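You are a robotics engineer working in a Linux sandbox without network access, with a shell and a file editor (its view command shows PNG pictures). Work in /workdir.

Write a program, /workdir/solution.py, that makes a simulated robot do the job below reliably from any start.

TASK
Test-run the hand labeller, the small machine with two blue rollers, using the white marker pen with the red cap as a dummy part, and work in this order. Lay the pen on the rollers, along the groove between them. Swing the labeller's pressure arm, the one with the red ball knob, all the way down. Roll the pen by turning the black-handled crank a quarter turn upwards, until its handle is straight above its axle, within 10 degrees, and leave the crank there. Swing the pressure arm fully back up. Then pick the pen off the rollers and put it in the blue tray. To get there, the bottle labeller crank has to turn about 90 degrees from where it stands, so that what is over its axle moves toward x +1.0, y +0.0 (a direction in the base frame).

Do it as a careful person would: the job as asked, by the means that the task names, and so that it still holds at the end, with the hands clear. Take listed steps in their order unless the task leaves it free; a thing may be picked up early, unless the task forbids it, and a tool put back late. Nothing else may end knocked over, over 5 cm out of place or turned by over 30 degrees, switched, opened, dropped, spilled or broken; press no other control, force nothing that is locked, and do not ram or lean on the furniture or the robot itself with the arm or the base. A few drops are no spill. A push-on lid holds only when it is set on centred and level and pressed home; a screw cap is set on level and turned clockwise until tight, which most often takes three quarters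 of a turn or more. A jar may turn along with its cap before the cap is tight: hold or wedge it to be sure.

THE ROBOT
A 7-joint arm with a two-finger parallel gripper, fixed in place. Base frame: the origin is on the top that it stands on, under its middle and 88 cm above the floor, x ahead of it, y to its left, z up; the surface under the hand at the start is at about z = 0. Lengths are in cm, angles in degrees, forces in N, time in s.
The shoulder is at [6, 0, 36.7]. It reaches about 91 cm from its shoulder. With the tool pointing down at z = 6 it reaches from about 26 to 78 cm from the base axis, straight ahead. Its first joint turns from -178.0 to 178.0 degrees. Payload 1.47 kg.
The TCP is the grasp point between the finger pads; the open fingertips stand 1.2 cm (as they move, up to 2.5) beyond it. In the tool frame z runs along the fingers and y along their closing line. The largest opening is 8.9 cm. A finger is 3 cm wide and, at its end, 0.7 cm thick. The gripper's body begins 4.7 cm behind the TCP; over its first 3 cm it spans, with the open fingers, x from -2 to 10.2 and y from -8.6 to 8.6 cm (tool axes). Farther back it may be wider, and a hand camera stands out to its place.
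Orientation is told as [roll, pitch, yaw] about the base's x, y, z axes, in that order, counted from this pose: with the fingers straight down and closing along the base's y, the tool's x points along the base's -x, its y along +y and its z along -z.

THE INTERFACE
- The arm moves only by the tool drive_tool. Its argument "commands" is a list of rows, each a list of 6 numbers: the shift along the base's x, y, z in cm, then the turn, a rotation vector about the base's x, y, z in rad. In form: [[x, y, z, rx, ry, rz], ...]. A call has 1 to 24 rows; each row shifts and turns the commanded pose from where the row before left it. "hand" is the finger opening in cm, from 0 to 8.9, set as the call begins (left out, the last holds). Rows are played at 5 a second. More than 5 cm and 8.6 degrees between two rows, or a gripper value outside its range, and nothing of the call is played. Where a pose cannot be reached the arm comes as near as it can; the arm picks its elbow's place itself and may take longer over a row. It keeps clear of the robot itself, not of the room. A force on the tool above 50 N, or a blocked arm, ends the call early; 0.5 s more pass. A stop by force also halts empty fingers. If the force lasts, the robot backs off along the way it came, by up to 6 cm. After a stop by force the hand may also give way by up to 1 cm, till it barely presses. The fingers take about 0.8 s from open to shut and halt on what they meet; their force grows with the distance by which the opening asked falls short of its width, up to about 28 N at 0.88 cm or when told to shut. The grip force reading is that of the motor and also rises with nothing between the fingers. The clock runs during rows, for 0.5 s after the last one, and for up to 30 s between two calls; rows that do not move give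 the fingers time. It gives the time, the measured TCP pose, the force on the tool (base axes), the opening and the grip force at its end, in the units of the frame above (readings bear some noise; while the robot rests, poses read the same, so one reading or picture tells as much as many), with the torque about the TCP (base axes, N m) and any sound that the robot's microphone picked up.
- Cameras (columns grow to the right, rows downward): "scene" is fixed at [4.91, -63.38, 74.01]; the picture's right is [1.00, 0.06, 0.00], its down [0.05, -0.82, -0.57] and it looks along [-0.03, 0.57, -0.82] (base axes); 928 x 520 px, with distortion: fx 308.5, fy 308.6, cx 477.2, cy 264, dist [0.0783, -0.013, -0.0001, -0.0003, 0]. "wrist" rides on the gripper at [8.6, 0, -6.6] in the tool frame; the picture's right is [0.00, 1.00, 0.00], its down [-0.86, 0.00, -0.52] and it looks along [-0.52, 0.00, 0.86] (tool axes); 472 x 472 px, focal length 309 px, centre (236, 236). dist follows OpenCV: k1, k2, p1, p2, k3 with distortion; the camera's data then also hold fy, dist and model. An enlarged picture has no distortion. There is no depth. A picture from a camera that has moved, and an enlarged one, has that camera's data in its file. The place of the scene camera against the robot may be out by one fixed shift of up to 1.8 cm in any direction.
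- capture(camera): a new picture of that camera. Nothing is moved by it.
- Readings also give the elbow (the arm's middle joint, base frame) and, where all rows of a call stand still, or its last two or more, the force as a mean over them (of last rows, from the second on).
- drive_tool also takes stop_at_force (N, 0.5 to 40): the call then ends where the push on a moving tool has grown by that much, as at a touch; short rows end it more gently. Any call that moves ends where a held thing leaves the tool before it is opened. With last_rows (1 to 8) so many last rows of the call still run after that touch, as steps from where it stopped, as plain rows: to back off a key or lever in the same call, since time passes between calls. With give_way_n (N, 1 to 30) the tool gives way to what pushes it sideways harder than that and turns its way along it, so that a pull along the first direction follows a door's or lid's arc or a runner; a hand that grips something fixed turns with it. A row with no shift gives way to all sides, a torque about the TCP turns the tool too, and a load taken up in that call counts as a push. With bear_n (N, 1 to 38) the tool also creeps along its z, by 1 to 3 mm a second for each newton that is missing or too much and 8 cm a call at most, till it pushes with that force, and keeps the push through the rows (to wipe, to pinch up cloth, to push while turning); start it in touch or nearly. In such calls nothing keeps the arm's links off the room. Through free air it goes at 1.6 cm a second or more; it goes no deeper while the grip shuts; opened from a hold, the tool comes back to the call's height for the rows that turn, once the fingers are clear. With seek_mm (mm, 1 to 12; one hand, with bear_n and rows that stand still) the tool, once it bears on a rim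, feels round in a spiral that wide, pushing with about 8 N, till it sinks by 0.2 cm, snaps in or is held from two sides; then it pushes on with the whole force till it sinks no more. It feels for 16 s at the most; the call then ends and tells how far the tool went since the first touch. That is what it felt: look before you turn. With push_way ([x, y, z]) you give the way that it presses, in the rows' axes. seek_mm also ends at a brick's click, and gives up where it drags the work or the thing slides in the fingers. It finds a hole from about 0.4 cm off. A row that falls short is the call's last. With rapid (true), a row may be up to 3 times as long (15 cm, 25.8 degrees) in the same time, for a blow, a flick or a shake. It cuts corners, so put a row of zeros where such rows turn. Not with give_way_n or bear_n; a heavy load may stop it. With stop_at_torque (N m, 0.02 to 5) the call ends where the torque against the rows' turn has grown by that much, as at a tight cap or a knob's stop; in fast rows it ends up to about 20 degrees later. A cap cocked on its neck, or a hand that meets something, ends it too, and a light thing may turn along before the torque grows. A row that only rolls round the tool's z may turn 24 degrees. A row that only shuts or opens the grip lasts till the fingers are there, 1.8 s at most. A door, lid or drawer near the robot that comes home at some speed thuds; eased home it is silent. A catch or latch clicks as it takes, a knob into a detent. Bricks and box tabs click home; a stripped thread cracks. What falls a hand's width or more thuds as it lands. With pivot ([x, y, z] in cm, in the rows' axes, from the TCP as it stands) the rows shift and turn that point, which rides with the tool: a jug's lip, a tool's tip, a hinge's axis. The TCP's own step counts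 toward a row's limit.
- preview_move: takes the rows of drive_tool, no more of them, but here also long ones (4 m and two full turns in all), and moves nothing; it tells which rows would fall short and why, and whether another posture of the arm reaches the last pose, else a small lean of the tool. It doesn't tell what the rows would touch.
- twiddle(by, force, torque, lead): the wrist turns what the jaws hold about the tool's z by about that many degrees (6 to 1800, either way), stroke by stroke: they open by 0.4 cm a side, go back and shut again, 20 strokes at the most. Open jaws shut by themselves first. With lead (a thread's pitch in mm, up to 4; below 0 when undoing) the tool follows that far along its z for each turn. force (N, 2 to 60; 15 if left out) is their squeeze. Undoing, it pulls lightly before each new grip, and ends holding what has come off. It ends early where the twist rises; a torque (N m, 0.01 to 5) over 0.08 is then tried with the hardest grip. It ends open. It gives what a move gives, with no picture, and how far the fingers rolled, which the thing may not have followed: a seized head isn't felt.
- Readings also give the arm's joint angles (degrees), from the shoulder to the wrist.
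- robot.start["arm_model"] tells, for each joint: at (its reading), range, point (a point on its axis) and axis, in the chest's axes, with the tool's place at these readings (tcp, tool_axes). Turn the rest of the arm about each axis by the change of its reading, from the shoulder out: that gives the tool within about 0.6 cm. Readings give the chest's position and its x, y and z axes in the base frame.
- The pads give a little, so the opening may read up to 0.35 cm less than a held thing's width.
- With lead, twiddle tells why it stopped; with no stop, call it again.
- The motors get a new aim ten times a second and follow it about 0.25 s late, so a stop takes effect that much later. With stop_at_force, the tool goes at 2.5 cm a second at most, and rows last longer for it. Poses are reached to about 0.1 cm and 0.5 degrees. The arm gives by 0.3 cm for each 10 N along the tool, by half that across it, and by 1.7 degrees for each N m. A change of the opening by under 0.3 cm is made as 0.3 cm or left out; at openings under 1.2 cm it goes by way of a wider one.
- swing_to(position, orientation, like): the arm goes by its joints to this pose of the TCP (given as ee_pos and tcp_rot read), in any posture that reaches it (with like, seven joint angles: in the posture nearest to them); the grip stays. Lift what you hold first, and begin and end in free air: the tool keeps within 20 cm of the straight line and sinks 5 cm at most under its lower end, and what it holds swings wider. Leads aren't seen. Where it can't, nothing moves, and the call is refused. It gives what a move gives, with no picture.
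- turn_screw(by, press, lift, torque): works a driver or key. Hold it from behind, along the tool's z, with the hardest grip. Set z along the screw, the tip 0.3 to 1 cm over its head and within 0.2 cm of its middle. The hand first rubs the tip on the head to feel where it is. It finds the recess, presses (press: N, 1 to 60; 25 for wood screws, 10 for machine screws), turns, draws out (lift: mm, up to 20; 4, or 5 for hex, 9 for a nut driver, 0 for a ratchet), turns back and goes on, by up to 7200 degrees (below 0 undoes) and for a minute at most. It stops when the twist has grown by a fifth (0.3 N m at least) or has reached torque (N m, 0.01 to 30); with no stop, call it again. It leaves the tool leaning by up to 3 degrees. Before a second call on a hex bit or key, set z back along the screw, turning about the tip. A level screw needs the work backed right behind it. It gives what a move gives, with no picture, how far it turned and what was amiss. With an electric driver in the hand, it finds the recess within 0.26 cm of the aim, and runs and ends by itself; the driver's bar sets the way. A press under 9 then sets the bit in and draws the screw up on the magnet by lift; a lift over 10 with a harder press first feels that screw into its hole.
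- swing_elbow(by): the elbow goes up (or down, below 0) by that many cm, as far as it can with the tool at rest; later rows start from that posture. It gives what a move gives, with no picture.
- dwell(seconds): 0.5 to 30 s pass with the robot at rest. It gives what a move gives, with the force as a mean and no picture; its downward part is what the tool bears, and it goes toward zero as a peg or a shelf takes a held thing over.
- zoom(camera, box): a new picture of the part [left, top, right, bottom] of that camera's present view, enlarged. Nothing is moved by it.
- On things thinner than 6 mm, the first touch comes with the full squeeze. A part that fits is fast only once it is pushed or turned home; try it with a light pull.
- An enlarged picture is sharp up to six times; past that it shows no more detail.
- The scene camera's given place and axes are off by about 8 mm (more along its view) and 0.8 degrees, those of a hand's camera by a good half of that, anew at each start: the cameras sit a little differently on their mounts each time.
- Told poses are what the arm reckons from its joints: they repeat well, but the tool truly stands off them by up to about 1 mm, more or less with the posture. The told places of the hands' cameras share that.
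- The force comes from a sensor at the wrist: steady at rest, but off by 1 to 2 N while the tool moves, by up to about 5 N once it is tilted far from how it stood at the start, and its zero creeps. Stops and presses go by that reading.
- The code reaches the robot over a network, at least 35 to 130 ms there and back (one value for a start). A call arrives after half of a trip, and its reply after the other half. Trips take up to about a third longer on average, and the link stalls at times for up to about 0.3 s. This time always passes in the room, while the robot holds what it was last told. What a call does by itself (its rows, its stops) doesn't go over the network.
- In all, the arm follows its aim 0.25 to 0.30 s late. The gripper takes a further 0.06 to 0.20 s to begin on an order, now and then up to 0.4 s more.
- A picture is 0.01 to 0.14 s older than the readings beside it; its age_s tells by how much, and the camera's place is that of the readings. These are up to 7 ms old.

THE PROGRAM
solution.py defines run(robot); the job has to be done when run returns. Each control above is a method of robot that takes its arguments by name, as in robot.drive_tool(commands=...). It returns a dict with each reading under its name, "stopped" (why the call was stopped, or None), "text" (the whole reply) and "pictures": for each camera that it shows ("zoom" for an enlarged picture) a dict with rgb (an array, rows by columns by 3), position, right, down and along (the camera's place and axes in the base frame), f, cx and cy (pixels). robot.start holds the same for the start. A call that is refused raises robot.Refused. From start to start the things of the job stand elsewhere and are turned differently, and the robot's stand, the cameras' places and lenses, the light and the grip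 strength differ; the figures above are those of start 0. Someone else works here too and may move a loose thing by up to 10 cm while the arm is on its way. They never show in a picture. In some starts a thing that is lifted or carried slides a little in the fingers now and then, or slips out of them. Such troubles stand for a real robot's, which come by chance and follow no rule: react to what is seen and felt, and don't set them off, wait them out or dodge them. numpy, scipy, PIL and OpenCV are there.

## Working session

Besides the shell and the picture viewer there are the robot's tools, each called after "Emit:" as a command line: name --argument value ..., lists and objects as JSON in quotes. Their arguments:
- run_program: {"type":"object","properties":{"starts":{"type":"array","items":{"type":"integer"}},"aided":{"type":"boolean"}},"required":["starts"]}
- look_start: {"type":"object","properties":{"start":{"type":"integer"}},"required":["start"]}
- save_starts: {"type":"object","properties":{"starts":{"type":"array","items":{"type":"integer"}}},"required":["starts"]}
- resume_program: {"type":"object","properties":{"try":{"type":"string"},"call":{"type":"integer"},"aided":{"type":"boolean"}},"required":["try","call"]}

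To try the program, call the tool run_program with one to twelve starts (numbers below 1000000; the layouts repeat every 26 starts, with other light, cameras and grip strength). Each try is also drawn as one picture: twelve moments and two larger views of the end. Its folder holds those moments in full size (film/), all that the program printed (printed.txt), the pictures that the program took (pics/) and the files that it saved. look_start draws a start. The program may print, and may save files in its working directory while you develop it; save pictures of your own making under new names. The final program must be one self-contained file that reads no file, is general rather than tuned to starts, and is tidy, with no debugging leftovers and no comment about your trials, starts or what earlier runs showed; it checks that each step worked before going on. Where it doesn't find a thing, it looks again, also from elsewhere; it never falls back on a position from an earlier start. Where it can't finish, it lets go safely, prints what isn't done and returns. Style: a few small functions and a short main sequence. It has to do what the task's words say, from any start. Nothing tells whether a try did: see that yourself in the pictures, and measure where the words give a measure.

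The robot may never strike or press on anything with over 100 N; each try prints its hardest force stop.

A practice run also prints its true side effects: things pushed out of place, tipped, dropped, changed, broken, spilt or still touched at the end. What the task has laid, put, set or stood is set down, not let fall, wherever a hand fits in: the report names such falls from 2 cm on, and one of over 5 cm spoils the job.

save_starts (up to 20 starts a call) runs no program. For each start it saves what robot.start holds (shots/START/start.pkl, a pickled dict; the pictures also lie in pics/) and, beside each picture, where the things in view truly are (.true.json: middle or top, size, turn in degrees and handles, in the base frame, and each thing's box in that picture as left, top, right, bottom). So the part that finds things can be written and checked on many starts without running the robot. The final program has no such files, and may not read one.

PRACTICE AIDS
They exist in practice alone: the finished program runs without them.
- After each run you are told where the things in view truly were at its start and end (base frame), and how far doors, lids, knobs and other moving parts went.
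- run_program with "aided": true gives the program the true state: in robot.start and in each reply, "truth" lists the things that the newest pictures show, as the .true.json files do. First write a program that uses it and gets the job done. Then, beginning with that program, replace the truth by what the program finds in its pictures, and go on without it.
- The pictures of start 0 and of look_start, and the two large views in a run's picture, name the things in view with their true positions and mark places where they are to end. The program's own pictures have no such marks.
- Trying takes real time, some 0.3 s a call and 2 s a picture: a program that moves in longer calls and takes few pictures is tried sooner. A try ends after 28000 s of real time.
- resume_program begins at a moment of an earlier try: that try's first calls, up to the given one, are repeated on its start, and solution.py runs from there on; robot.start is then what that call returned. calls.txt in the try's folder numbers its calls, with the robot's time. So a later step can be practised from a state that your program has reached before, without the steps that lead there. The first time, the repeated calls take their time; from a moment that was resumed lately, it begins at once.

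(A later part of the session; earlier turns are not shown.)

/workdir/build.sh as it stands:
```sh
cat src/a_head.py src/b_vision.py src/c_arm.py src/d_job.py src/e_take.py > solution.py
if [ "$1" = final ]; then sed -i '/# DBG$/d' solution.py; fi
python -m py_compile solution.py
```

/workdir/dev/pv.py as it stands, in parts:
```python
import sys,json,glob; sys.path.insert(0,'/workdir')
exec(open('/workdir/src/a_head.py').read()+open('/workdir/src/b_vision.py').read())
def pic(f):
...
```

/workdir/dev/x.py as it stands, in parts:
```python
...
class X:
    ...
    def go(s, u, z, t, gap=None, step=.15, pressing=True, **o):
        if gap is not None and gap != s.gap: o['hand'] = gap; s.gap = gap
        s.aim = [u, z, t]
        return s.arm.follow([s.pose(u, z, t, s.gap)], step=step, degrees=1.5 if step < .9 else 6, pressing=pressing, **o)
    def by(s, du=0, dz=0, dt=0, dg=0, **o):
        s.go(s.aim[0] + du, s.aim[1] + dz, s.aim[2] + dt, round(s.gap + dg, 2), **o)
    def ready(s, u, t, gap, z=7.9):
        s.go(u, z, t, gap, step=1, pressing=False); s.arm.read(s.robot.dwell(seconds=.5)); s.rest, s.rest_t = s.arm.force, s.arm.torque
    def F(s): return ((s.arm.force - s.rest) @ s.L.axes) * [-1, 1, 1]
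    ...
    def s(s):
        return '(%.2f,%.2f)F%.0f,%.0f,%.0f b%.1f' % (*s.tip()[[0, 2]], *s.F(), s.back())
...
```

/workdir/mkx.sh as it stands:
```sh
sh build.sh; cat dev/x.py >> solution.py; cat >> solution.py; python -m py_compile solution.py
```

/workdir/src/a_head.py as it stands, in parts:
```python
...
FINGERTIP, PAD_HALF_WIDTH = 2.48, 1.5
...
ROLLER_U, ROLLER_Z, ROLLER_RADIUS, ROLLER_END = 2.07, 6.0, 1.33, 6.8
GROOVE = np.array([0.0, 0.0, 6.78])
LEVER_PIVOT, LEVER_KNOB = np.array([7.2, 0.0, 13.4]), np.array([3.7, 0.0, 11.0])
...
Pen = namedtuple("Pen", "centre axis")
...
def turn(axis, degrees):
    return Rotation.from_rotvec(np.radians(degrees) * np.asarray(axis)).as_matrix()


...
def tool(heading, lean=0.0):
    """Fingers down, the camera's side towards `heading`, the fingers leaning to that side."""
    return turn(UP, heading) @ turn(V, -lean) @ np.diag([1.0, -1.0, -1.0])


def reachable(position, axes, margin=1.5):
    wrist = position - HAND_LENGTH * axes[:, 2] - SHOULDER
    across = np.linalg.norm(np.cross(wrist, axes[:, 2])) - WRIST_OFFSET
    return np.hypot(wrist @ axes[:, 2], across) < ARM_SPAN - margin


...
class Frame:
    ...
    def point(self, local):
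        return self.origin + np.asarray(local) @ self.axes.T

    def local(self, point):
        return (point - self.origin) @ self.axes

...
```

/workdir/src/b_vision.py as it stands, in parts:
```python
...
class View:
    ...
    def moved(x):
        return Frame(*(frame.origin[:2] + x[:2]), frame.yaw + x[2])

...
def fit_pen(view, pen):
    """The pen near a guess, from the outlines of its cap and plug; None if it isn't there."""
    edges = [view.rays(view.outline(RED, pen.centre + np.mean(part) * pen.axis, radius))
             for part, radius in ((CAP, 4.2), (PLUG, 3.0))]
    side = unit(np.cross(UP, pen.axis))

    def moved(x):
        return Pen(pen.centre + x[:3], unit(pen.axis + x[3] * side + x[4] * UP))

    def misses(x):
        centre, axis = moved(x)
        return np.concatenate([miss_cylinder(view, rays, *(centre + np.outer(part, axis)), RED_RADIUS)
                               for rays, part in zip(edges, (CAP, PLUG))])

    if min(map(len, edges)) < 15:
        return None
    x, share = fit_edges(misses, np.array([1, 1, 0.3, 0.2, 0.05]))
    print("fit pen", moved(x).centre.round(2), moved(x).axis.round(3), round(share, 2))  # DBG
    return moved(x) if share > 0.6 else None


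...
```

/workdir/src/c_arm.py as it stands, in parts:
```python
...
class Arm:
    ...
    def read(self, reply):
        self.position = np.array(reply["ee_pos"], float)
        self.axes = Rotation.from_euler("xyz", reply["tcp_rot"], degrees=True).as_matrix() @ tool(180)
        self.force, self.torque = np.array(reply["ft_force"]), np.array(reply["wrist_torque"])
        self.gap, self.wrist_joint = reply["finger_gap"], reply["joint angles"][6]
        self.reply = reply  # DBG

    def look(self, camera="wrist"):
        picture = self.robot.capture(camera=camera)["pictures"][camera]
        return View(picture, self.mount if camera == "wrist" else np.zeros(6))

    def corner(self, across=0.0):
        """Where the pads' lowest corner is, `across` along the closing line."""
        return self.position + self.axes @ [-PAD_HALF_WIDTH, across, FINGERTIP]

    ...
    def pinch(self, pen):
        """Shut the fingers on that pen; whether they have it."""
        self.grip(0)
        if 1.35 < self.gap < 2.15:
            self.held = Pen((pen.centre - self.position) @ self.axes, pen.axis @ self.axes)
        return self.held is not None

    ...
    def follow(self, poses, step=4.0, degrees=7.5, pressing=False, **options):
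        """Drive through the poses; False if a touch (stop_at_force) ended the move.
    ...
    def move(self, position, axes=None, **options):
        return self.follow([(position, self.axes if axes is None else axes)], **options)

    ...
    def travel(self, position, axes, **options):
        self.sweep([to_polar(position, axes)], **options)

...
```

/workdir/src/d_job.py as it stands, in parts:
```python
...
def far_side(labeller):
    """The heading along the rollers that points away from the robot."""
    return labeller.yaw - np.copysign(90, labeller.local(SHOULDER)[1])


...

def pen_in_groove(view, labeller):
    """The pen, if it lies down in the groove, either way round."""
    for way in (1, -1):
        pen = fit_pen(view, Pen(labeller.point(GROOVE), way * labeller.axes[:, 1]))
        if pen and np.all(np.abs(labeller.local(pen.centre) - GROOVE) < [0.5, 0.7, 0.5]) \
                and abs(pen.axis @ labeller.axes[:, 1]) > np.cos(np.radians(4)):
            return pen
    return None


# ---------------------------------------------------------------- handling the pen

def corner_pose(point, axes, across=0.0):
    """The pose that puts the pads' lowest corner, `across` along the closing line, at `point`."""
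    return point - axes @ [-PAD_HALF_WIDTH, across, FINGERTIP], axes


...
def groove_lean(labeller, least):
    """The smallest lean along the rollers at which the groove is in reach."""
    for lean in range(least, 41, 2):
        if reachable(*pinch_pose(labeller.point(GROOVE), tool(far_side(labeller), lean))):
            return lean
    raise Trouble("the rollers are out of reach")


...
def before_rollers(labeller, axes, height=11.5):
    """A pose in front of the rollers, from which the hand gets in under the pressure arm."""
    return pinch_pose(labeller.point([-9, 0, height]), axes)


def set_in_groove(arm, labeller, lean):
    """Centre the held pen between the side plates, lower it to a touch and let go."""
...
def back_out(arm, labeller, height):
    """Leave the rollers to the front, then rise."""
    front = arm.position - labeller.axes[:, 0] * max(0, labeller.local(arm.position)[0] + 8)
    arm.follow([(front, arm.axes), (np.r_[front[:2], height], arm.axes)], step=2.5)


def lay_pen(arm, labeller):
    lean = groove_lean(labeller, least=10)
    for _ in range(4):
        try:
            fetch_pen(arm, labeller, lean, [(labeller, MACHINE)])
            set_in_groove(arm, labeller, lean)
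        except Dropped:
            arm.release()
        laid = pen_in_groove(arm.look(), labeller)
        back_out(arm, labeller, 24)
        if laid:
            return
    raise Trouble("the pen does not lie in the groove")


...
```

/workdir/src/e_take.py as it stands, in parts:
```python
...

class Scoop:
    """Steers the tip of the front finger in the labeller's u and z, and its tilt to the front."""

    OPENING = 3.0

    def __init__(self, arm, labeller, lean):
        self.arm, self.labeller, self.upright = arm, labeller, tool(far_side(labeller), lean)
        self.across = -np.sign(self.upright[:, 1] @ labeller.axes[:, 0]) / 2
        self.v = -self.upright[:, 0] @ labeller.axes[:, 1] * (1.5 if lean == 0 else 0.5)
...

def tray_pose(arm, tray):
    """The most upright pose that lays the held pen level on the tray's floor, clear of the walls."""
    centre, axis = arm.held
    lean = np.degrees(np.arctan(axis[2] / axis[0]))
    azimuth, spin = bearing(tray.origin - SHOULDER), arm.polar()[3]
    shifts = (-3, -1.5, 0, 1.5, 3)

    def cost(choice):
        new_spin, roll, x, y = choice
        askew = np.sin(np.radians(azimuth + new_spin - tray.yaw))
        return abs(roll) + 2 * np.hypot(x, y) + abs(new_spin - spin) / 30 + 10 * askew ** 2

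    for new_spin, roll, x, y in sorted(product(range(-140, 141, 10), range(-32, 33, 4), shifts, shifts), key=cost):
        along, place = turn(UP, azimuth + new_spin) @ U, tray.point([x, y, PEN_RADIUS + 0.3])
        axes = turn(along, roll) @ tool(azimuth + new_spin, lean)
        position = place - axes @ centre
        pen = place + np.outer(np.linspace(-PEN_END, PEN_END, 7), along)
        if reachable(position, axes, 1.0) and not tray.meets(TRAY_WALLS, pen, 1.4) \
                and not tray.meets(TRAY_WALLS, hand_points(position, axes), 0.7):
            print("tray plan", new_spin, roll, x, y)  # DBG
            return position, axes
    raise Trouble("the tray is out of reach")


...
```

Emit:
resume_program --try "040_start1" --call 83 --aided true

```text
start 1: the program ran to its end; ended at 283 s after 114 calls; force stops 0; side effects: labeller idler was changed; picture: runs/053_start1/film.png
truly, at the start (base frame, cm): marker pen middle [34.3, -43.0, 0.9], turned 123.0 degrees; bottle labeller rollers top [57.0, -40.0, 6.7], turned -90.0 degrees; bottle labeller pressure arm middle [64.2, -40.0, 20.6], turned to -0.0 degrees (shut 0.0, open 85.0); bottle labeller crank middle [54.0, -43.8, 6.0], turned to 90.0 degrees (shut 0.0, open 360.0); catch tray middle [17.9, -77.8, 2.5], turned 162.0 degrees; bottle cap middle [28.0, -30.0, 9.3], turned -61.0 degrees; pill bottle middle [20.0, -39.0, 4.9], turned -40.0 degrees; vial crimper lever middle [52.8, -17.4, 30.0], turned to -0.0 degrees (shut 0.0, open 70.0); bottle cap middle [20.0, -21.0, 9.3], turned 155.0 degrees; pill bottle middle [28.0, -30.0, 4.9], turned -61.0 degrees; pill bottle middle [20.0, -21.0, 4.9], turned 155.0 degrees
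truly, at the end (base frame, cm): marker pen middle [56.9, -40.2, 6.9], turned 90.0 degrees; bottle labeller rollers top [57.0, -40.0, 6.7], turned -90.0 degrees; bottle labeller pressure arm middle [64.2, -40.0, 20.6], turned to 0.0 degrees (shut 0.0, open 85.0); bottle labeller crank middle [54.9, -43.8, 6.9], turned to 179.5 degrees (shut 0.0, open 360.0); catch tray middle [17.9, -77.8, 2.5], turned 162.0 degrees; bottle labeller idle roller middle [59.1, -40.0, 6.0], turned to -243.0 degrees (shut 0.0, open 360.0); label roll middle [71.5, -40.0, 5.0], turned 144.0 degrees; desiccant canister middle [36.0, -25.4, 1.0], turned 16.0 degrees; vial crimper ram middle [54.5, -11.0, 16.6], slid to -0.0 (shut 0.0, open 4.5); syrup filler stroke dial middle [70.5, -66.9, 9.0], turned to 90.0 degrees (shut 0.0, open 180.0); vial crimper lever middle [52.8, -17.4, 30.0], turned to -0.0 degrees (shut 0.0, open 70.0); bottle cap middle [28.0, -30.0, 9.3], turned -61.0 degrees; pill bottle middle [28.0, -30.0, 4.9], turned -61.0 degrees; desiccant canister middle [35.8, -16.5, 1.0], turned -107.0 degrees; pill bottle middle [20.0, -39.0, 4.9], turned -40.0 degrees; bottle cap middle [20.0, -21.0, 9.3], turned 155.0 degrees
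truly, parts that move: bottle labeller pressure arm turns from 0 (shut) to 85 (open) degrees: -0 at the start, -0 to -0 on the way, 0 at the end; bottle labeller crank turns from 0 (shut) to 360 (open) degrees: 90 at the start, 90 to 180.3 on the way, 179.5 at the end; vial crimper lever turns from 0 (shut) to 70 (open) degrees: -0 at the start, -0 to -0 on the way, -0 at the end; bottle labeller idle roller turns from 0 (shut) to 360 (open) degrees: -121.9 at the start, -250.2 to -119 on the way, -243 at the end; vial crimper ram slides from 0 (shut) to 45 (open) mm: -0 at the start, -0 to -0 on the way, -0 at the end; syrup filler stroke dial turns from 0 (shut) to 180 (open) degrees: 90 at the start, 90 to 90 on the way, 90 at the end
-- 0.5 4 6 p(-0.1,6.8)r157 i-122
push (-0.55,7.29)F5,2,5 b1.8 p(-0.1,6.8)r155 i-128
open 2.4 (-0.49,7.36)F4,1,5 b3.1 (-0.45,7.39)F6,1,6 b3.9 p(-0.1,6.8)r150 i-135
open 2.7 (-0.35,7.33)F3,1,6 b0.9 (-0.30,7.35)F7,1,6 b1.1 p(-0.1,6.8)r140 i-124
open 3.0 (-0.31,7.36)F5,0,5 b-0.9 (-0.31,7.36)F5,0,5 b-0.9 p(-0.1,6.8)r140 i-124
-- 0.5 6 6 p(-0.1,6.9)r125 i-119
push (-0.60,7.26)F6,2,6 b5.7 p(-0.1,6.9)r126 i-122
open 2.4 (-0.57,7.28)F4,1,6 b0.9 (-0.55,7.28)F7,1,8 b1.5 p(-0.1,6.8)r123 i-127
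open 2.7 (-0.54,7.26)F10,2,8 b2.2 (-0.54,7.26)F10,2,8 b2.2 p(-0.1,6.8)r122 i-126
open 3.0 (-0.59,7.18)F6,1,6 b4.4 (-0.59,7.18)F6,1,6 b4.4 p(-0.1,6.9)r149 i-155
-- 0.5 4 5 p(-0.1,6.8)r141 i-156
push (-0.55,7.29)F5,1,5 b2.1 p(-0.1,6.8)r142 i-157
open 2.4 (-0.52,7.37)F3,-0,5 b3.4 (-0.53,7.36)F5,0,6 b1.2 p(-0.1,6.9)r154 i-175
open 2.7 (-0.52,7.35)F4,-0,6 b3.4 (-0.52,7.35)F4,-0,6 b3.4 p(-0.1,6.9)r156 i-180
open 3.0 (-0.53,7.25)F5,1,5 b-0.5 (-0.53,7.25)F5,1,5 b-0.5 p(-0.1,6.8)r157 i-183
-- 0.5 6 8 p(-0.1,6.8)r156 i-188
push (-0.74,7.09)F8,4,8 b5.9 p(-0.1,6.8)r155 i-181
open 2.4 (-0.65,7.21)F7,1,9 b5.5 (-0.64,7.19)F8,1,9 b4.0 p(-0.1,6.8)r155 i-192
open 2.7 (-0.62,7.21)F10,2,10 b3.3 (-0.62,7.21)F10,2,10 b3.3 p(-0.1,6.8)r153 i-189
open 3.0 (-0.55,7.26)F6,0,10 b1.9 (-0.54,7.26)F8,1,11 b1.6 p(-0.1,6.8)r159 i-233
-- 1.5 4 6 p(-0.1,6.9)r142 i-236
push (-0.60,7.20)F6,2,6 b4.8 p(-0.1,6.8)r144 i-244
open 2.4 (-0.53,7.29)F4,-0,5 b1.3 (-0.53,7.28)F6,0,5 b1.3 p(-0.1,6.8)r138 i-250
open 2.7 (-0.48,7.27)F5,0,5 b0.0 (-0.48,7.25)F7,0,6 b-0.0 p(-0.1,6.8)r137 i-247
open 3.0 (-0.47,7.23)F9,2,7 b0.8 (-0.47,7.23)F9,2,7 b0.8 p(-0.1,6.8)r137 i-246
```

```bash
cd /workdir && cat >> dev/x.py <<'E'
class Y(X):
    roll = 0
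    def setup(s, lean, yaw): s.v0 = 0; s.across = 0
    def pose(s, u, z, t, gap):
        axes = turn(s.L.axes[:, 1], t) @ turn(s.L.axes[:, 0], s.roll) @ tool(s.L.yaw + 180)
        return corner_pose(s.L.point([u, s.v, z]), axes, s.across * gap)
E
sh mkx.sh <<'E'
def run(robot):
    x = Y(robot, 1); print(x.arm.reply['joint angles'])
    x.arm.move(x.L.point([-8, 0, 14])); x.arm.travel(*x.pose(-6, 10, 5, 1), hand=1.0); x.gap = 1.0
    print(x.arm.reply['joint angles'])
    for t in (10, 15, 20):
        print(t, reachable(*x.pose(0, 7.2, t, 1), 0))
        try:
            x.ready(-4.0, t, 1.0, z=8.2)
            x.go(1.0, 8.2, t, step=.25, stop_at_force=2.5); print('clear', t, x.L.local(x.arm.position).round(2), x.s())
        except Trouble as e: print(e)
        x.go(-4, 8.2, t, step=1)
    robot.zoom(camera='scene', box=[640, 200, 900, 440])
E
```

```text
(no output)
```

Emit:
resume_program --try "040_start1" --call 83 --aided true

```text
start 1: the program ran to its end; ended at 164 s after 16 calls; force stops 0; side effects: none; picture: runs/054_start1/film.png
truly, at the start (base frame, cm): marker pen middle [34.3, -43.0, 0.9], turned 123.0 degrees; bottle labeller rollers top [57.0, -40.0, 6.7], turned -90.0 degrees; bottle labeller pressure arm middle [64.2, -40.0, 20.6], turned to -0.0 degrees (shut 0.0, open 85.0); bottle labeller crank middle [54.0, -43.8, 6.0], turned to 90.0 degrees (shut 0.0, open 360.0); catch tray middle [17.9, -77.8, 2.5], turned 162.0 degrees; bottle cap middle [28.0, -30.0, 9.3], turned -61.0 degrees; pill bottle middle [20.0, -39.0, 4.9], turned -40.0 degrees; vial crimper lever middle [52.8, -17.4, 30.0], turned to -0.0 degrees (shut 0.0, open 70.0); bottle cap middle [20.0, -21.0, 9.3], turned 155.0 degrees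; pill bottle middle [28.0, -30.0, 4.9], turned -61.0 degrees; pill bottle middle [20.0, -21.0, 4.9], turned 155.0 degrees
truly, at the end (base frame, cm): marker pen middle [56.9, -40.0, 6.8], turned 90.0 degrees; bottle labeller rollers top [57.0, -40.0, 6.7], turned -90.0 degrees; bottle labeller pressure arm middle [64.2, -40.0, 20.6], turned to -0.0 degrees (shut 0.0, open 85.0); bottle labeller crank middle [54.9, -43.8, 6.9], turned to 180.3 degrees (shut 0.0, open 360.0); catch tray middle [17.9, -77.8, 2.5], turned 162.0 degrees; bottle labeller idle roller middle [59.1, -40.0, 6.0], turned to -121.9 degrees (shut 0.0, open 360.0); label roll middle [71.5, -40.0, 5.0], turned 144.0 degrees; desiccant canister middle [36.0, -25.4, 1.0], turned 16.0 degrees; bottle cap middle [28.0, -30.0, 9.3], turned -61.0 degrees; desiccant canister middle [36.1, -20.9, 1.0], turned -162.0 degrees; pill bottle middle [28.0, -30.0, 4.9], turned -61.0 degrees; vial crimper lever middle [52.8, -17.4, 30.0], turned to -0.0 degrees (shut 0.0, open 70.0); vial crimper ram middle [54.5, -11.0, 16.6], slid to -0.0 (shut 0.0, open 4.5); desiccant canister middle [35.8, -16.5, 1.0], turned -107.0 degrees; syrup filler stroke dial middle [70.5, -66.9, 9.0], turned to 90.0 degrees (shut 0.0, open 180.0); pill bottle middle [20.0, -39.0, 4.9], turned -40.0 degrees
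truly, parts that move: bottle labeller pressure arm turns from 0 (shut) to 85 (open) degrees: -0 at the start, -0 to -0 on the way, -0 at the end; bottle labeller crank turns from 0 (shut) to 360 (open) degrees: 90 at the start, 90 to 180.3 on the way, 180.3 at the end; vial crimper lever turns from 0 (shut) to 70 (open) degrees: -0 at the start, -0 to -0 on the way, -0 at the end; bottle labeller idle roller turns from 0 (shut) to 360 (open) degrees: -121.9 at the start, -121.9 to -121.9 on the way, -121.9 at the end; vial crimper ram slides from 0 (shut) to 45 (open) mm: -0 at the start, -0 to -0 on the way, -0 at the end; syrup filler stroke dial turns from 0 (shut) to 180 (open) degrees: 90 at the start, 90 to 90 on the way, 90 at the end
[-77.0, 71.2, 63.1, 77.0, -63.7, 67.6, 81.1]
[-81.5, 57.3, 54.9, 89.4, -52.8, 65.9, 167.9]
10 True
   stop: stopped in row 14: the force on the tool changed by as much as was asked; the commanded pose now lies on the row's line, as far along as the tool got [ 55.08 -40.02  10.82] [-0.4  0.5  0.9]
clear 10 [-1.95  0.02 10.82] (-0.91,8.12)F0,0,1 b1.6
15 True
   stop: stopped in row 10: the force on the tool changed by as much as was asked; the commanded pose now lies on the row's line, as far along as the tool got [ 54.06 -40.01  10.98] [-0.4  0.   0.2]
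clear 15 [-2.97  0.03 10.98] (-2.16,8.20)F0,-0,0 b1.7
20 True
   stop: stopped in row 6: the force on the tool changed by as much as was asked; the commanded pose now lies on the row's line, as far along as the tool got [ 53.3  -40.06  10.93] [-0.9  0.4 -0.9]
clear 20 [-3.73 -0.03 10.93] (-3.15,8.09)F1,0,-1 b0.5
```

```bash
cd /workdir && cat >> dev/x.py <<'E'
def arc(x, g, rho):
    u, z = 2.07 - rho * np.cos(np.radians(g)), 6 + rho * np.sin(np.radians(g))
    return u, z, max(5, np.degrees(np.arctan2(u + x.gap / 2 - .1, 20.6 - z)) + 1)
def along(x, g0, g1, rho):
    gs = np.linspace(g0, g1, int(abs(g1 - g0) / 4) + 2)[1:]
    x.arm.follow([x.pose(*arc(x, g, rho), x.gap) for g in gs], step=.3, degrees=3, pressing=True); x.aim = list(arc(x, g1, rho))
def strokes(x, n, rho=2.7):
    for i in range(n):
        x.ready(-.9, 5, 1.9, z=7.7)
        x.arm.follow([x.pose(-.85, 7.2, 5, 1.9), x.pose(*arc(x, 23, rho), 1.9)], step=.25, pressing=True); out = [x.s()]
        along(x, 23, 36, rho); out += [x.s(), x.t()]
        along(x, 36, 52, rho); out += [x.s(), x.t()]
        print(i, ' '.join(out))
        if np.hypot(*x.F()[[0, 2]]) > 2: return True
E
sh mkx.sh <<'E'
def run(robot):
    x = X(robot, 1); print(x.t())
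    if strokes(x, 8):
        for g in (64, 76, 88, 100, 112):
            along(x, g - 12, g, 2.75); print(g, x.s(), x.t())
        x.by(du=-.5, dz=1); print(x.t()); robot.zoom(camera='scene', box=[680, 320, 800, 410])
E
```

```text
(no output)
```

Emit:
resume_program --try "040_start1" --call 83 --aided true

```text
start 1: the program ran to its end; ended at 159 s after 22 calls; force stops 0; side effects: labeller arm is still touched; picture: runs/055_start1/film.png
truly, at the start (base frame, cm): marker pen middle [34.3, -43.0, 0.9], turned 123.0 degrees; bottle labeller rollers top [57.0, -40.0, 6.7], turned -90.0 degrees; bottle labeller pressure arm middle [64.2, -40.0, 20.6], turned to -0.0 degrees (shut 0.0, open 85.0); bottle labeller crank middle [54.0, -43.8, 6.0], turned to 90.0 degrees (shut 0.0, open 360.0); catch tray middle [17.9, -77.8, 2.5], turned 162.0 degrees; bottle cap middle [28.0, -30.0, 9.3], turned -61.0 degrees; pill bottle middle [20.0, -39.0, 4.9], turned -40.0 degrees; vial crimper lever middle [52.8, -17.4, 30.0], turned to -0.0 degrees (shut 0.0, open 70.0); bottle cap middle [20.0, -21.0, 9.3], turned 155.0 degrees; pill bottle middle [28.0, -30.0, 4.9], turned -61.0 degrees; pill bottle middle [20.0, -21.0, 4.9], turned 155.0 degrees
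truly, at the end (base frame, cm): marker pen middle [60.3, -40.1, 8.0], turned 90.0 degrees; bottle labeller rollers top [57.0, -40.0, 6.7], turned -90.0 degrees; bottle labeller pressure arm middle [64.2, -40.0, 20.6], turned to -0.0 degrees (shut 0.0, open 85.0); bottle labeller crank middle [54.9, -43.8, 6.9], turned to 180.3 degrees (shut 0.0, open 360.0); catch tray middle [17.9, -77.8, 2.5], turned 162.0 degrees; bottle labeller idle roller middle [59.1, -40.0, 6.0], turned to -290.4 degrees (shut 0.0, open 360.0); label roll middle [71.5, -40.0, 5.0], turned 144.0 degrees; syrup filler stroke dial middle [70.5, -66.9, 9.0], turned to 90.0 degrees (shut 0.0, open 180.0); vial crimper lever middle [52.8, -17.4, 30.0], turned to -0.0 degrees (shut 0.0, open 70.0); vial crimper ram middle [54.5, -11.0, 16.6], slid to -0.0 (shut 0.0, open 4.5); desiccant canister middle [36.1, -20.9, 1.0], turned -162.0 degrees; bottle cap middle [28.0, -30.0, 9.3], turned -61.0 degrees; pill bottle middle [28.0, -30.0, 4.9], turned -61.0 degrees; desiccant canister middle [35.8, -16.5, 1.0], turned -107.0 degrees; pill bottle middle [20.0, -39.0, 4.9], turned -40.0 degrees; pill bottle middle [20.0, -21.0, 4.9], turned 155.0 degrees
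truly, parts that move: bottle labeller pressure arm turns from 0 (shut) to 85 (open) degrees: -0 at the start, -0 to -0 on the way, -0 at the end; bottle labeller crank turns from 0 (shut) to 360 (open) degrees: 90 at the start, 90 to 180.3 on the way, 180.3 at the end; vial crimper lever turns from 0 (shut) to 70 (open) degrees: -0 at the start, -0 to -0 on the way, -0 at the end; bottle labeller idle roller turns from 0 (shut) to 360 (open) degrees: -121.9 at the start, -290.4 to -121.9 on the way, -290.4 at the end; vial crimper ram slides from 0 (shut) to 45 (open) mm: -0 at the start, -0 to -0 on the way, -0 at the end; syrup filler stroke dial turns from 0 (shut) to 180 (open) degrees: 90 at the start, 90 to 90 on the way, 90 at the end
p(-0.1,6.8)r157 i-122
0 (-0.67,7.20)F6,2,3 b0.4 (-0.36,7.71)F6,1,4 b2.3 p(0.1,7.2)r146 i-136 (0.27,8.37)F4,0,4 b1.8 p(0.5,7.8)r130 i-154
64 (0.86,8.78)F2,-0,4 b0.5 p(1.0,8.1)r117 i-168
76 (1.46,9.01)F1,0,4 b-2.9 p(1.4,8.3)r105 i-180
88 (2.00,9.11)F3,0,4 b328.7 p(2.0,8.3)r92 i-193
100 (2.60,8.77)F0,0,-0 b0.0 p(3.3,8.0)r101 i-290
112 (3.02,8.60)F3,1,0 b-28.3 p(3.3,8.0)r100 i-290
p(3.3,8.0)r100 i-290
```

```bash
cd /workdir && python - <<'E'
import re
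s=open('src/e_take.py').read()
i=s.index('class Scoop'); j=s.index('def tray_pose')
new='''def tips_pose(labeller, u, z, tilt, ahead=0.0):
    """The pose, tilted to the front, whose fingertips are at u and z, `ahead` of their middle."""
    lean = groove_lean(labeller, least=0)
    upright = tool(far_side(labeller), lean)
    v = -upright[:, 0] @ labeller.axes[:, 1] * (0.5 if lean else PAD_HALF_WIDTH)
    across = -np.copysign(ahead, upright[:, 1] @ labeller.axes[:, 0])
    return corner_pose(labeller.point([u, v, z]), turn(labeller.axes[:, 1], -tilt) @ upright, across)


def roll_out(arm, labeller):
    """Lead the pen over the idle roller with the front fingertip, pressing it towards that roller's axle."""
    opening, radius = 1.9, 2.65
    arm.move(*tips_pose(labeller, -0.85, 8.4, 5, opening / 2), step=1, hand=opening)
    path = [(-0.85, 7.6, 5), (-0.85, 7.05, 5)] + [
        (ROLLER_U - radius * np.cos(np.radians(angle)), ROLLER_Z + radius * np.sin(np.radians(angle)), angle / 4.4)
        for angle in range(23, 104, 4)]
    arm.follow([tips_pose(labeller, *place, opening / 2) for place in path], step=0.3, pressing=True)


def take_pen(arm, labeller):
    """The groove is too deep for the pads, so roll the pen up against the peel plate and pinch it there."""
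    above = tips_pose(labeller, 2.1, 9.7, 22)
    arm.travel(*before_rollers(labeller, above[1]), hand=4)
    for _ in range(10):
        arm.move(*above, step=2, hand=4)
        view = arm.look()
        pen = pen_lying_at(view, labeller, LEDGE)
        if pen:
            arm.move(*tips_pose(labeller, 2.7, 7.6, 17), step=0.3, degrees=1, stop_at_force=6)
            print("ledge", labeller.local(arm.corner()).round(2), (arm.force @ labeller.axes).round(1))  # DBG
            if arm.pinch(Pen(pen.centre + labeller.axes @ [-0.7, 0, 0.3], pen.axis)):
                print("closed", arm.gap, (arm.force @ labeller.axes).round(1))  # DBG
                arm.move(*tips_pose(labeller, 1.2, 9.6, 17), step=0.7)
                break
        elif pen_lying_at(view, labeller, GROOVE):
            roll_out(arm, labeller)
        else:
            break


'''
open('src/e_take.py','w').write(s[:i]+new+s[j:])
s=open('src/c_arm.py').read()+'\0'+open('src/d_job.py').read()
i=s.index('def pen_in_groove'); j=s.index('# ---------------------------------------------------------------- handling the pen')
s=s[:i]+'''def pen_lying_at(view, labeller, place):
    """The pen, if it lies along the rollers at that place of the labeller, either way round."""
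    for way in (1, -1):
        pen = fit_pen(view, Pen(labeller.point(place), way * labeller.axes[:, 1]))
        if pen and np.all(np.abs(labeller.local(pen.centre) - place) < [0.7, 0.8, 0.8]) \\
                and abs(pen.axis @ labeller.axes[:, 1]) > np.cos(np.radians(7)):
            return pen
    return None


'''+s[j:]
s=s.replace('pen_in_groove(arm.look(), labeller)','pen_lying_at(arm.look(), labeller, GROOVE)')
a,b=s.split('\0'); open('src/c_arm.py','w').write(a); open('src/d_job.py','w').write(b)
s=open('src/a_head.py').read()
s=s.replace('GROOVE = np.array([0.0, 0.0, 6.78])','GROOVE, LEDGE = np.array([0.0, 0.0, 6.78]), np.array([3.3, 0.0, 7.85])')
open('src/a_head.py','w').write(s)
s=open('src/b_vision.py').read()
s=s.replace('return moved(x) if share > 0.6 else None','return moved(x) if share > 0.5 else None')
open('src/b_vision.py','w').write(s)
E
grep -n "pen_lying_at\|^def \|^class " src/c_arm.py src/d_job.py | head -50
cat > dev/rep.py <<'E'
def run(robot):
    x = X(robot, START); arm, L = x.arm, x.L; O = L.origin.copy()
    global roll_out
    inner = roll_out
    def roll_out(a, l):
        inner(a, l); print('  stroke', x.t())
    for du, dz in OFFS:
        L.origin = O + L.axes @ [du, 0, dz]
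        print('##', du, dz, x.t())
        take_pen(arm, L); print('  held', arm.held is not None, x.t())
        if arm.held is None: break
        L.origin = O
        back_out(arm, L, 12); set_in_groove(arm, L, groove_lean(L, 10)); back_out(arm, L, 12)
E
(echo "START, OFFS = 2, [(0, 0), (0, .15), (.15, 0), (-.15, -.15)]"; cat dev/rep.py) | sh mkx.sh; sed -i 's/print("   stop:".*/pass/; /print("in hand"/d; /print("held"/d; /print("touch"/d' solution.py
```

```text
src/c_arm.py:3:class Arm:
src/c_arm.py:106:def survey(arm):
src/d_job.py:3:def in_the_open(labeller, point, front=-15):
src/d_job.py:8:def far_side(labeller):
src/d_job.py:13:def measure_labeller(arm, labeller):
src/d_job.py:35:def find_labeller(arm):
src/d_job.py:44:def find_tray(arm, labeller):
src/d_job.py:55:def likely_pens(view, labeller):
src/d_job.py:65:def find_pen(arm, labeller):
src/d_job.py:78:def pen_lying_at(view, labeller, place):
src/d_job.py:90:def corner_pose(point, axes, across=0.0):
src/d_job.py:95:def pinch_pose(centre, axes):
src/d_job.py:102:def groove_lean(labeller, least):
src/d_job.py:110:def held_pen(arm):
src/d_job.py:122:def plan_grasp(pen, lean, camera_at_cap, obstacles):
src/d_job.py:138:def fetch_pen(arm, labeller, lean, obstacles):
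src/d_job.py:164:def before_rollers(labeller, axes, height=11.5):
src/d_job.py:169:def set_in_groove(arm, labeller, lean):
src/d_job.py:191:def back_out(arm, labeller, height):
src/d_job.py:197:def lay_pen(arm, labeller):
src/d_job.py:205:        laid = pen_lying_at(arm.look(), labeller, GROOVE)
src/d_job.py:214:def knob_axes(labeller):
src/d_job.py:224:def swing_lever(arm, labeller, start, goal):
src/d_job.py:261:def turn_crank(arm, labeller):
```

Emit:
resume_program --try "041_start2" --call 110 --aided true

```text
start 2: the program ran to its end; ended at 327 s after 105 calls; force stops 0; side effects: labeller idler was changed; picture: runs/056_start2/film.png
truly, at the start (base frame, cm): marker pen middle [46.1, 43.9, 0.9], turned -25.0 degrees; bottle labeller rollers top [40.0, 57.0, 6.7], turned 0.0 degrees; bottle labeller pressure arm middle [40.0, 64.2, 20.6], turned to -0.0 degrees (shut 0.0, open 85.0); bottle labeller crank middle [43.8, 54.0, 6.0], turned to 90.0 degrees (shut 0.0, open 360.0); catch tray middle [85.0, -3.4, 2.5], turned -22.0 degrees; vial crimper lever middle [17.4, 52.8, 30.0], turned to -0.0 degrees (shut 0.0, open 70.0); vial crimper ram middle [11.0, 54.5, 16.6], slid to -0.0 (shut 0.0, open 4.5); bottle cap middle [21.0, 20.0, 9.3], turned -115.0 degrees; bottle cap middle [30.0, 28.0, 9.3], turned 29.0 degrees; uncrimped vial middle [4.8, 27.3, 3.2], turned -69.0 degrees; desiccant canister middle [16.5, 35.8, 1.0], turned -17.0 degrees; desiccant canister middle [20.9, 36.1, 1.0], turned -72.0 degrees; uncrimped vial middle [-0.9, 27.3, 3.2], turned -138.0 degrees; pill bottle middle [21.0, 20.0, 4.9], turned -115.0 degrees; uncrimped vial middle [4.6, 20.7, 3.2], turned -76.0 degrees; pill bottle middle [30.0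, 28.0, 4.9], turned 29.0 degrees
truly, at the end (base frame, cm): marker pen middle [40.1, 56.9, 6.9], turned 180.0 degrees; bottle labeller rollers top [40.0, 57.0, 6.7], turned 0.0 degrees; bottle labeller pressure arm middle [40.0, 64.2, 20.6], turned to 0.0 degrees (shut 0.0, open 85.0); bottle labeller crank middle [43.8, 54.9, 6.9], turned to 182.1 degrees (shut 0.0, open 360.0); catch tray middle [85.0, -3.4, 2.5], turned -22.0 degrees; bottle labeller idle roller middle [40.0, 59.1, 6.0], turned to -392.3 degrees (shut 0.0, open 360.0); desiccant canister middle [25.4, 36.0, 1.0], turned 106.0 degrees; bottle cap middle [30.0, 28.0, 9.3], turned 29.0 degrees; label roll middle [40.0, 71.5, 5.0], turned -126.0 degrees; pill bottle middle [30.0, 28.0, 4.9], turned 29.0 degrees; desiccant canister middle [20.9, 36.1, 1.0], turned -72.0 degrees; vial crimper lever middle [17.4, 52.8, 30.0], turned to -0.0 degrees (shut 0.0, open 70.0); vial crimper ram middle [11.0, 54.5, 16.6], slid to -0.0 (shut 0.0, open 4.5); pill bottle middle [39.0, 20.0, 4.9], turned 50.0 degrees; bottle cap middle [21.0, 20.0, 9.3], turned -115.0 degrees; syrup filler stroke dial middle [66.9, 70.5, 9.0], turned to 90.0 degrees (shut 0.0, open 180.0)
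truly, parts that move: bottle labeller pressure arm turns from 0 (shut) to 85 (open) degrees: -0 at the start, -0 to -0 on the way, 0 at the end; bottle labeller crank turns from 0 (shut) to 360 (open) degrees: 90 at the start, 90 to 182.1 on the way, 182.1 at the end; vial crimper lever turns from 0 (shut) to 70 (open) degrees: -0 at the start, -0 to -0 on the way, -0 at the end; vial crimper ram slides from 0 (shut) to 45 (open) mm: -0 at the start, -0 to -0 on the way, -0 at the end; bottle labeller idle roller turns from 0 (shut) to 360 (open) degrees: -64.1 at the start, -392.3 to -64.1 on the way, -392.3 at the end; syrup filler stroke dial turns from 0 (shut) to 180 (open) degrees: 90 at the start, 90 to 90 on the way, 90 at the end
## 0 0 p(0.0,6.7)r73 i-64
fit pen [40.41 56.96  7.35] [-0.998  0.016 -0.055] 0.7
fit pen [40.45 58.29  7.6 ] [ 0.996 -0.066  0.064] 0.57
fit pen [40.11 57.08  6.55] [-0.999  0.001  0.043] 0.71
  stroke p(3.2,7.8)r165 i-172
fit pen [40.26 60.42  7.85] [-1.     0.004  0.002] 0.83
ledge [2.68 1.49 7.55] [-0.2 -0.   0.3]
closed 1.69 [0.9 0.2 3.9]
  held True p(0.6,9.7)r153 i-116
fit pen [40.65 56.9  10.05] [-0.984  0.013 -0.179] 0.84
## 0 0.15 p(-0.2,6.8)r128 i-141
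fit pen [40.4  56.96  7.46] [-0.998  0.017 -0.059] 0.7
fit pen [40.45 58.27  7.81] [ 0.995 -0.071  0.074] 0.57
fit pen [40.08 57.08  6.65] [-0.999  0.003  0.039] 0.72
  stroke p(-0.1,6.8)r83 i-113
fit pen [40.43 56.95  7.48] [-0.998  0.016 -0.058] 0.69
fit pen [40.48 58.27  7.76] [ 0.995 -0.068  0.078] 0.58
fit pen [40.12 57.06  6.69] [-0.999  0.002  0.041] 0.7
  stroke p(0.0,6.8)r47 i-94
fit pen [40.39 57.78  7.68] [-0.989  0.15  -0.013] 0.45
fit pen [40.41 57.42  7.69] [0.996 0.06  0.073] 0.56
fit pen [40.1  57.09  6.62] [-0.999  0.006  0.048] 0.72
  stroke p(3.4,7.6)r11 i-262
fit pen [40.27 60.41  7.86] [-1.     0.003  0.001] 0.88
ledge [2.74 1.53 7.57] [-0.4 -0.   0.3]
closed 1.69 [0.8 0.3 2.6]
  held True p(0.9,9.5)r33 i-189
fit pen [40.74 56.95  9.9 ] [-0.982  0.015 -0.188] 1.0
## 0.15 0 p(-0.1,6.9)r5 i-222
fit pen [40.28 57.64  7.68] [-0.993  0.121 -0.01 ] 0.33
fit pen [40.44 57.86  7.95] [ 0.989 -0.007  0.148] 0.63
fit pen [40.   57.18  6.63] [-0.999  0.021  0.047] 0.7
  stroke p(3.2,7.7)r95 i-326
fit pen [40.19 60.43  7.87] [-1.     0.003  0.003] 1.0
ledge [2.73 1.5  7.61] [-0.7  0.1  0.2]
closed 1.58 [3.  0.1 5.1]
  held True p(0.8,8.7)r79 i-258
fit pen [40.67 57.    9.31] [-0.984  0.007 -0.177] 1.0
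## -0.15 -0.15 p(0.1,6.8)r93 i-276
fit pen [40.21 57.04  6.84] [-1.     0.009  0.002] 0.77
fit pen [40.42 57.44  7.45] [0.994 0.06  0.089] 0.61
fit pen [40.12 57.08  6.57] [-0.999  0.003  0.039] 0.74
  stroke p(3.4,8.1)r152 i-390
fit pen [40.22 60.42  7.85] [-1.    -0.005  0.008] 0.99
ledge [2.74 1.51 7.59] [-0.4  0.1  0.3]
closed 1.69 [-2.5  0.7  4.8]
  held True p(0.8,9.8)r149 i-369
fit pen [40.53 56.99 10.18] [-0.984  0.014 -0.177] 0.86
```

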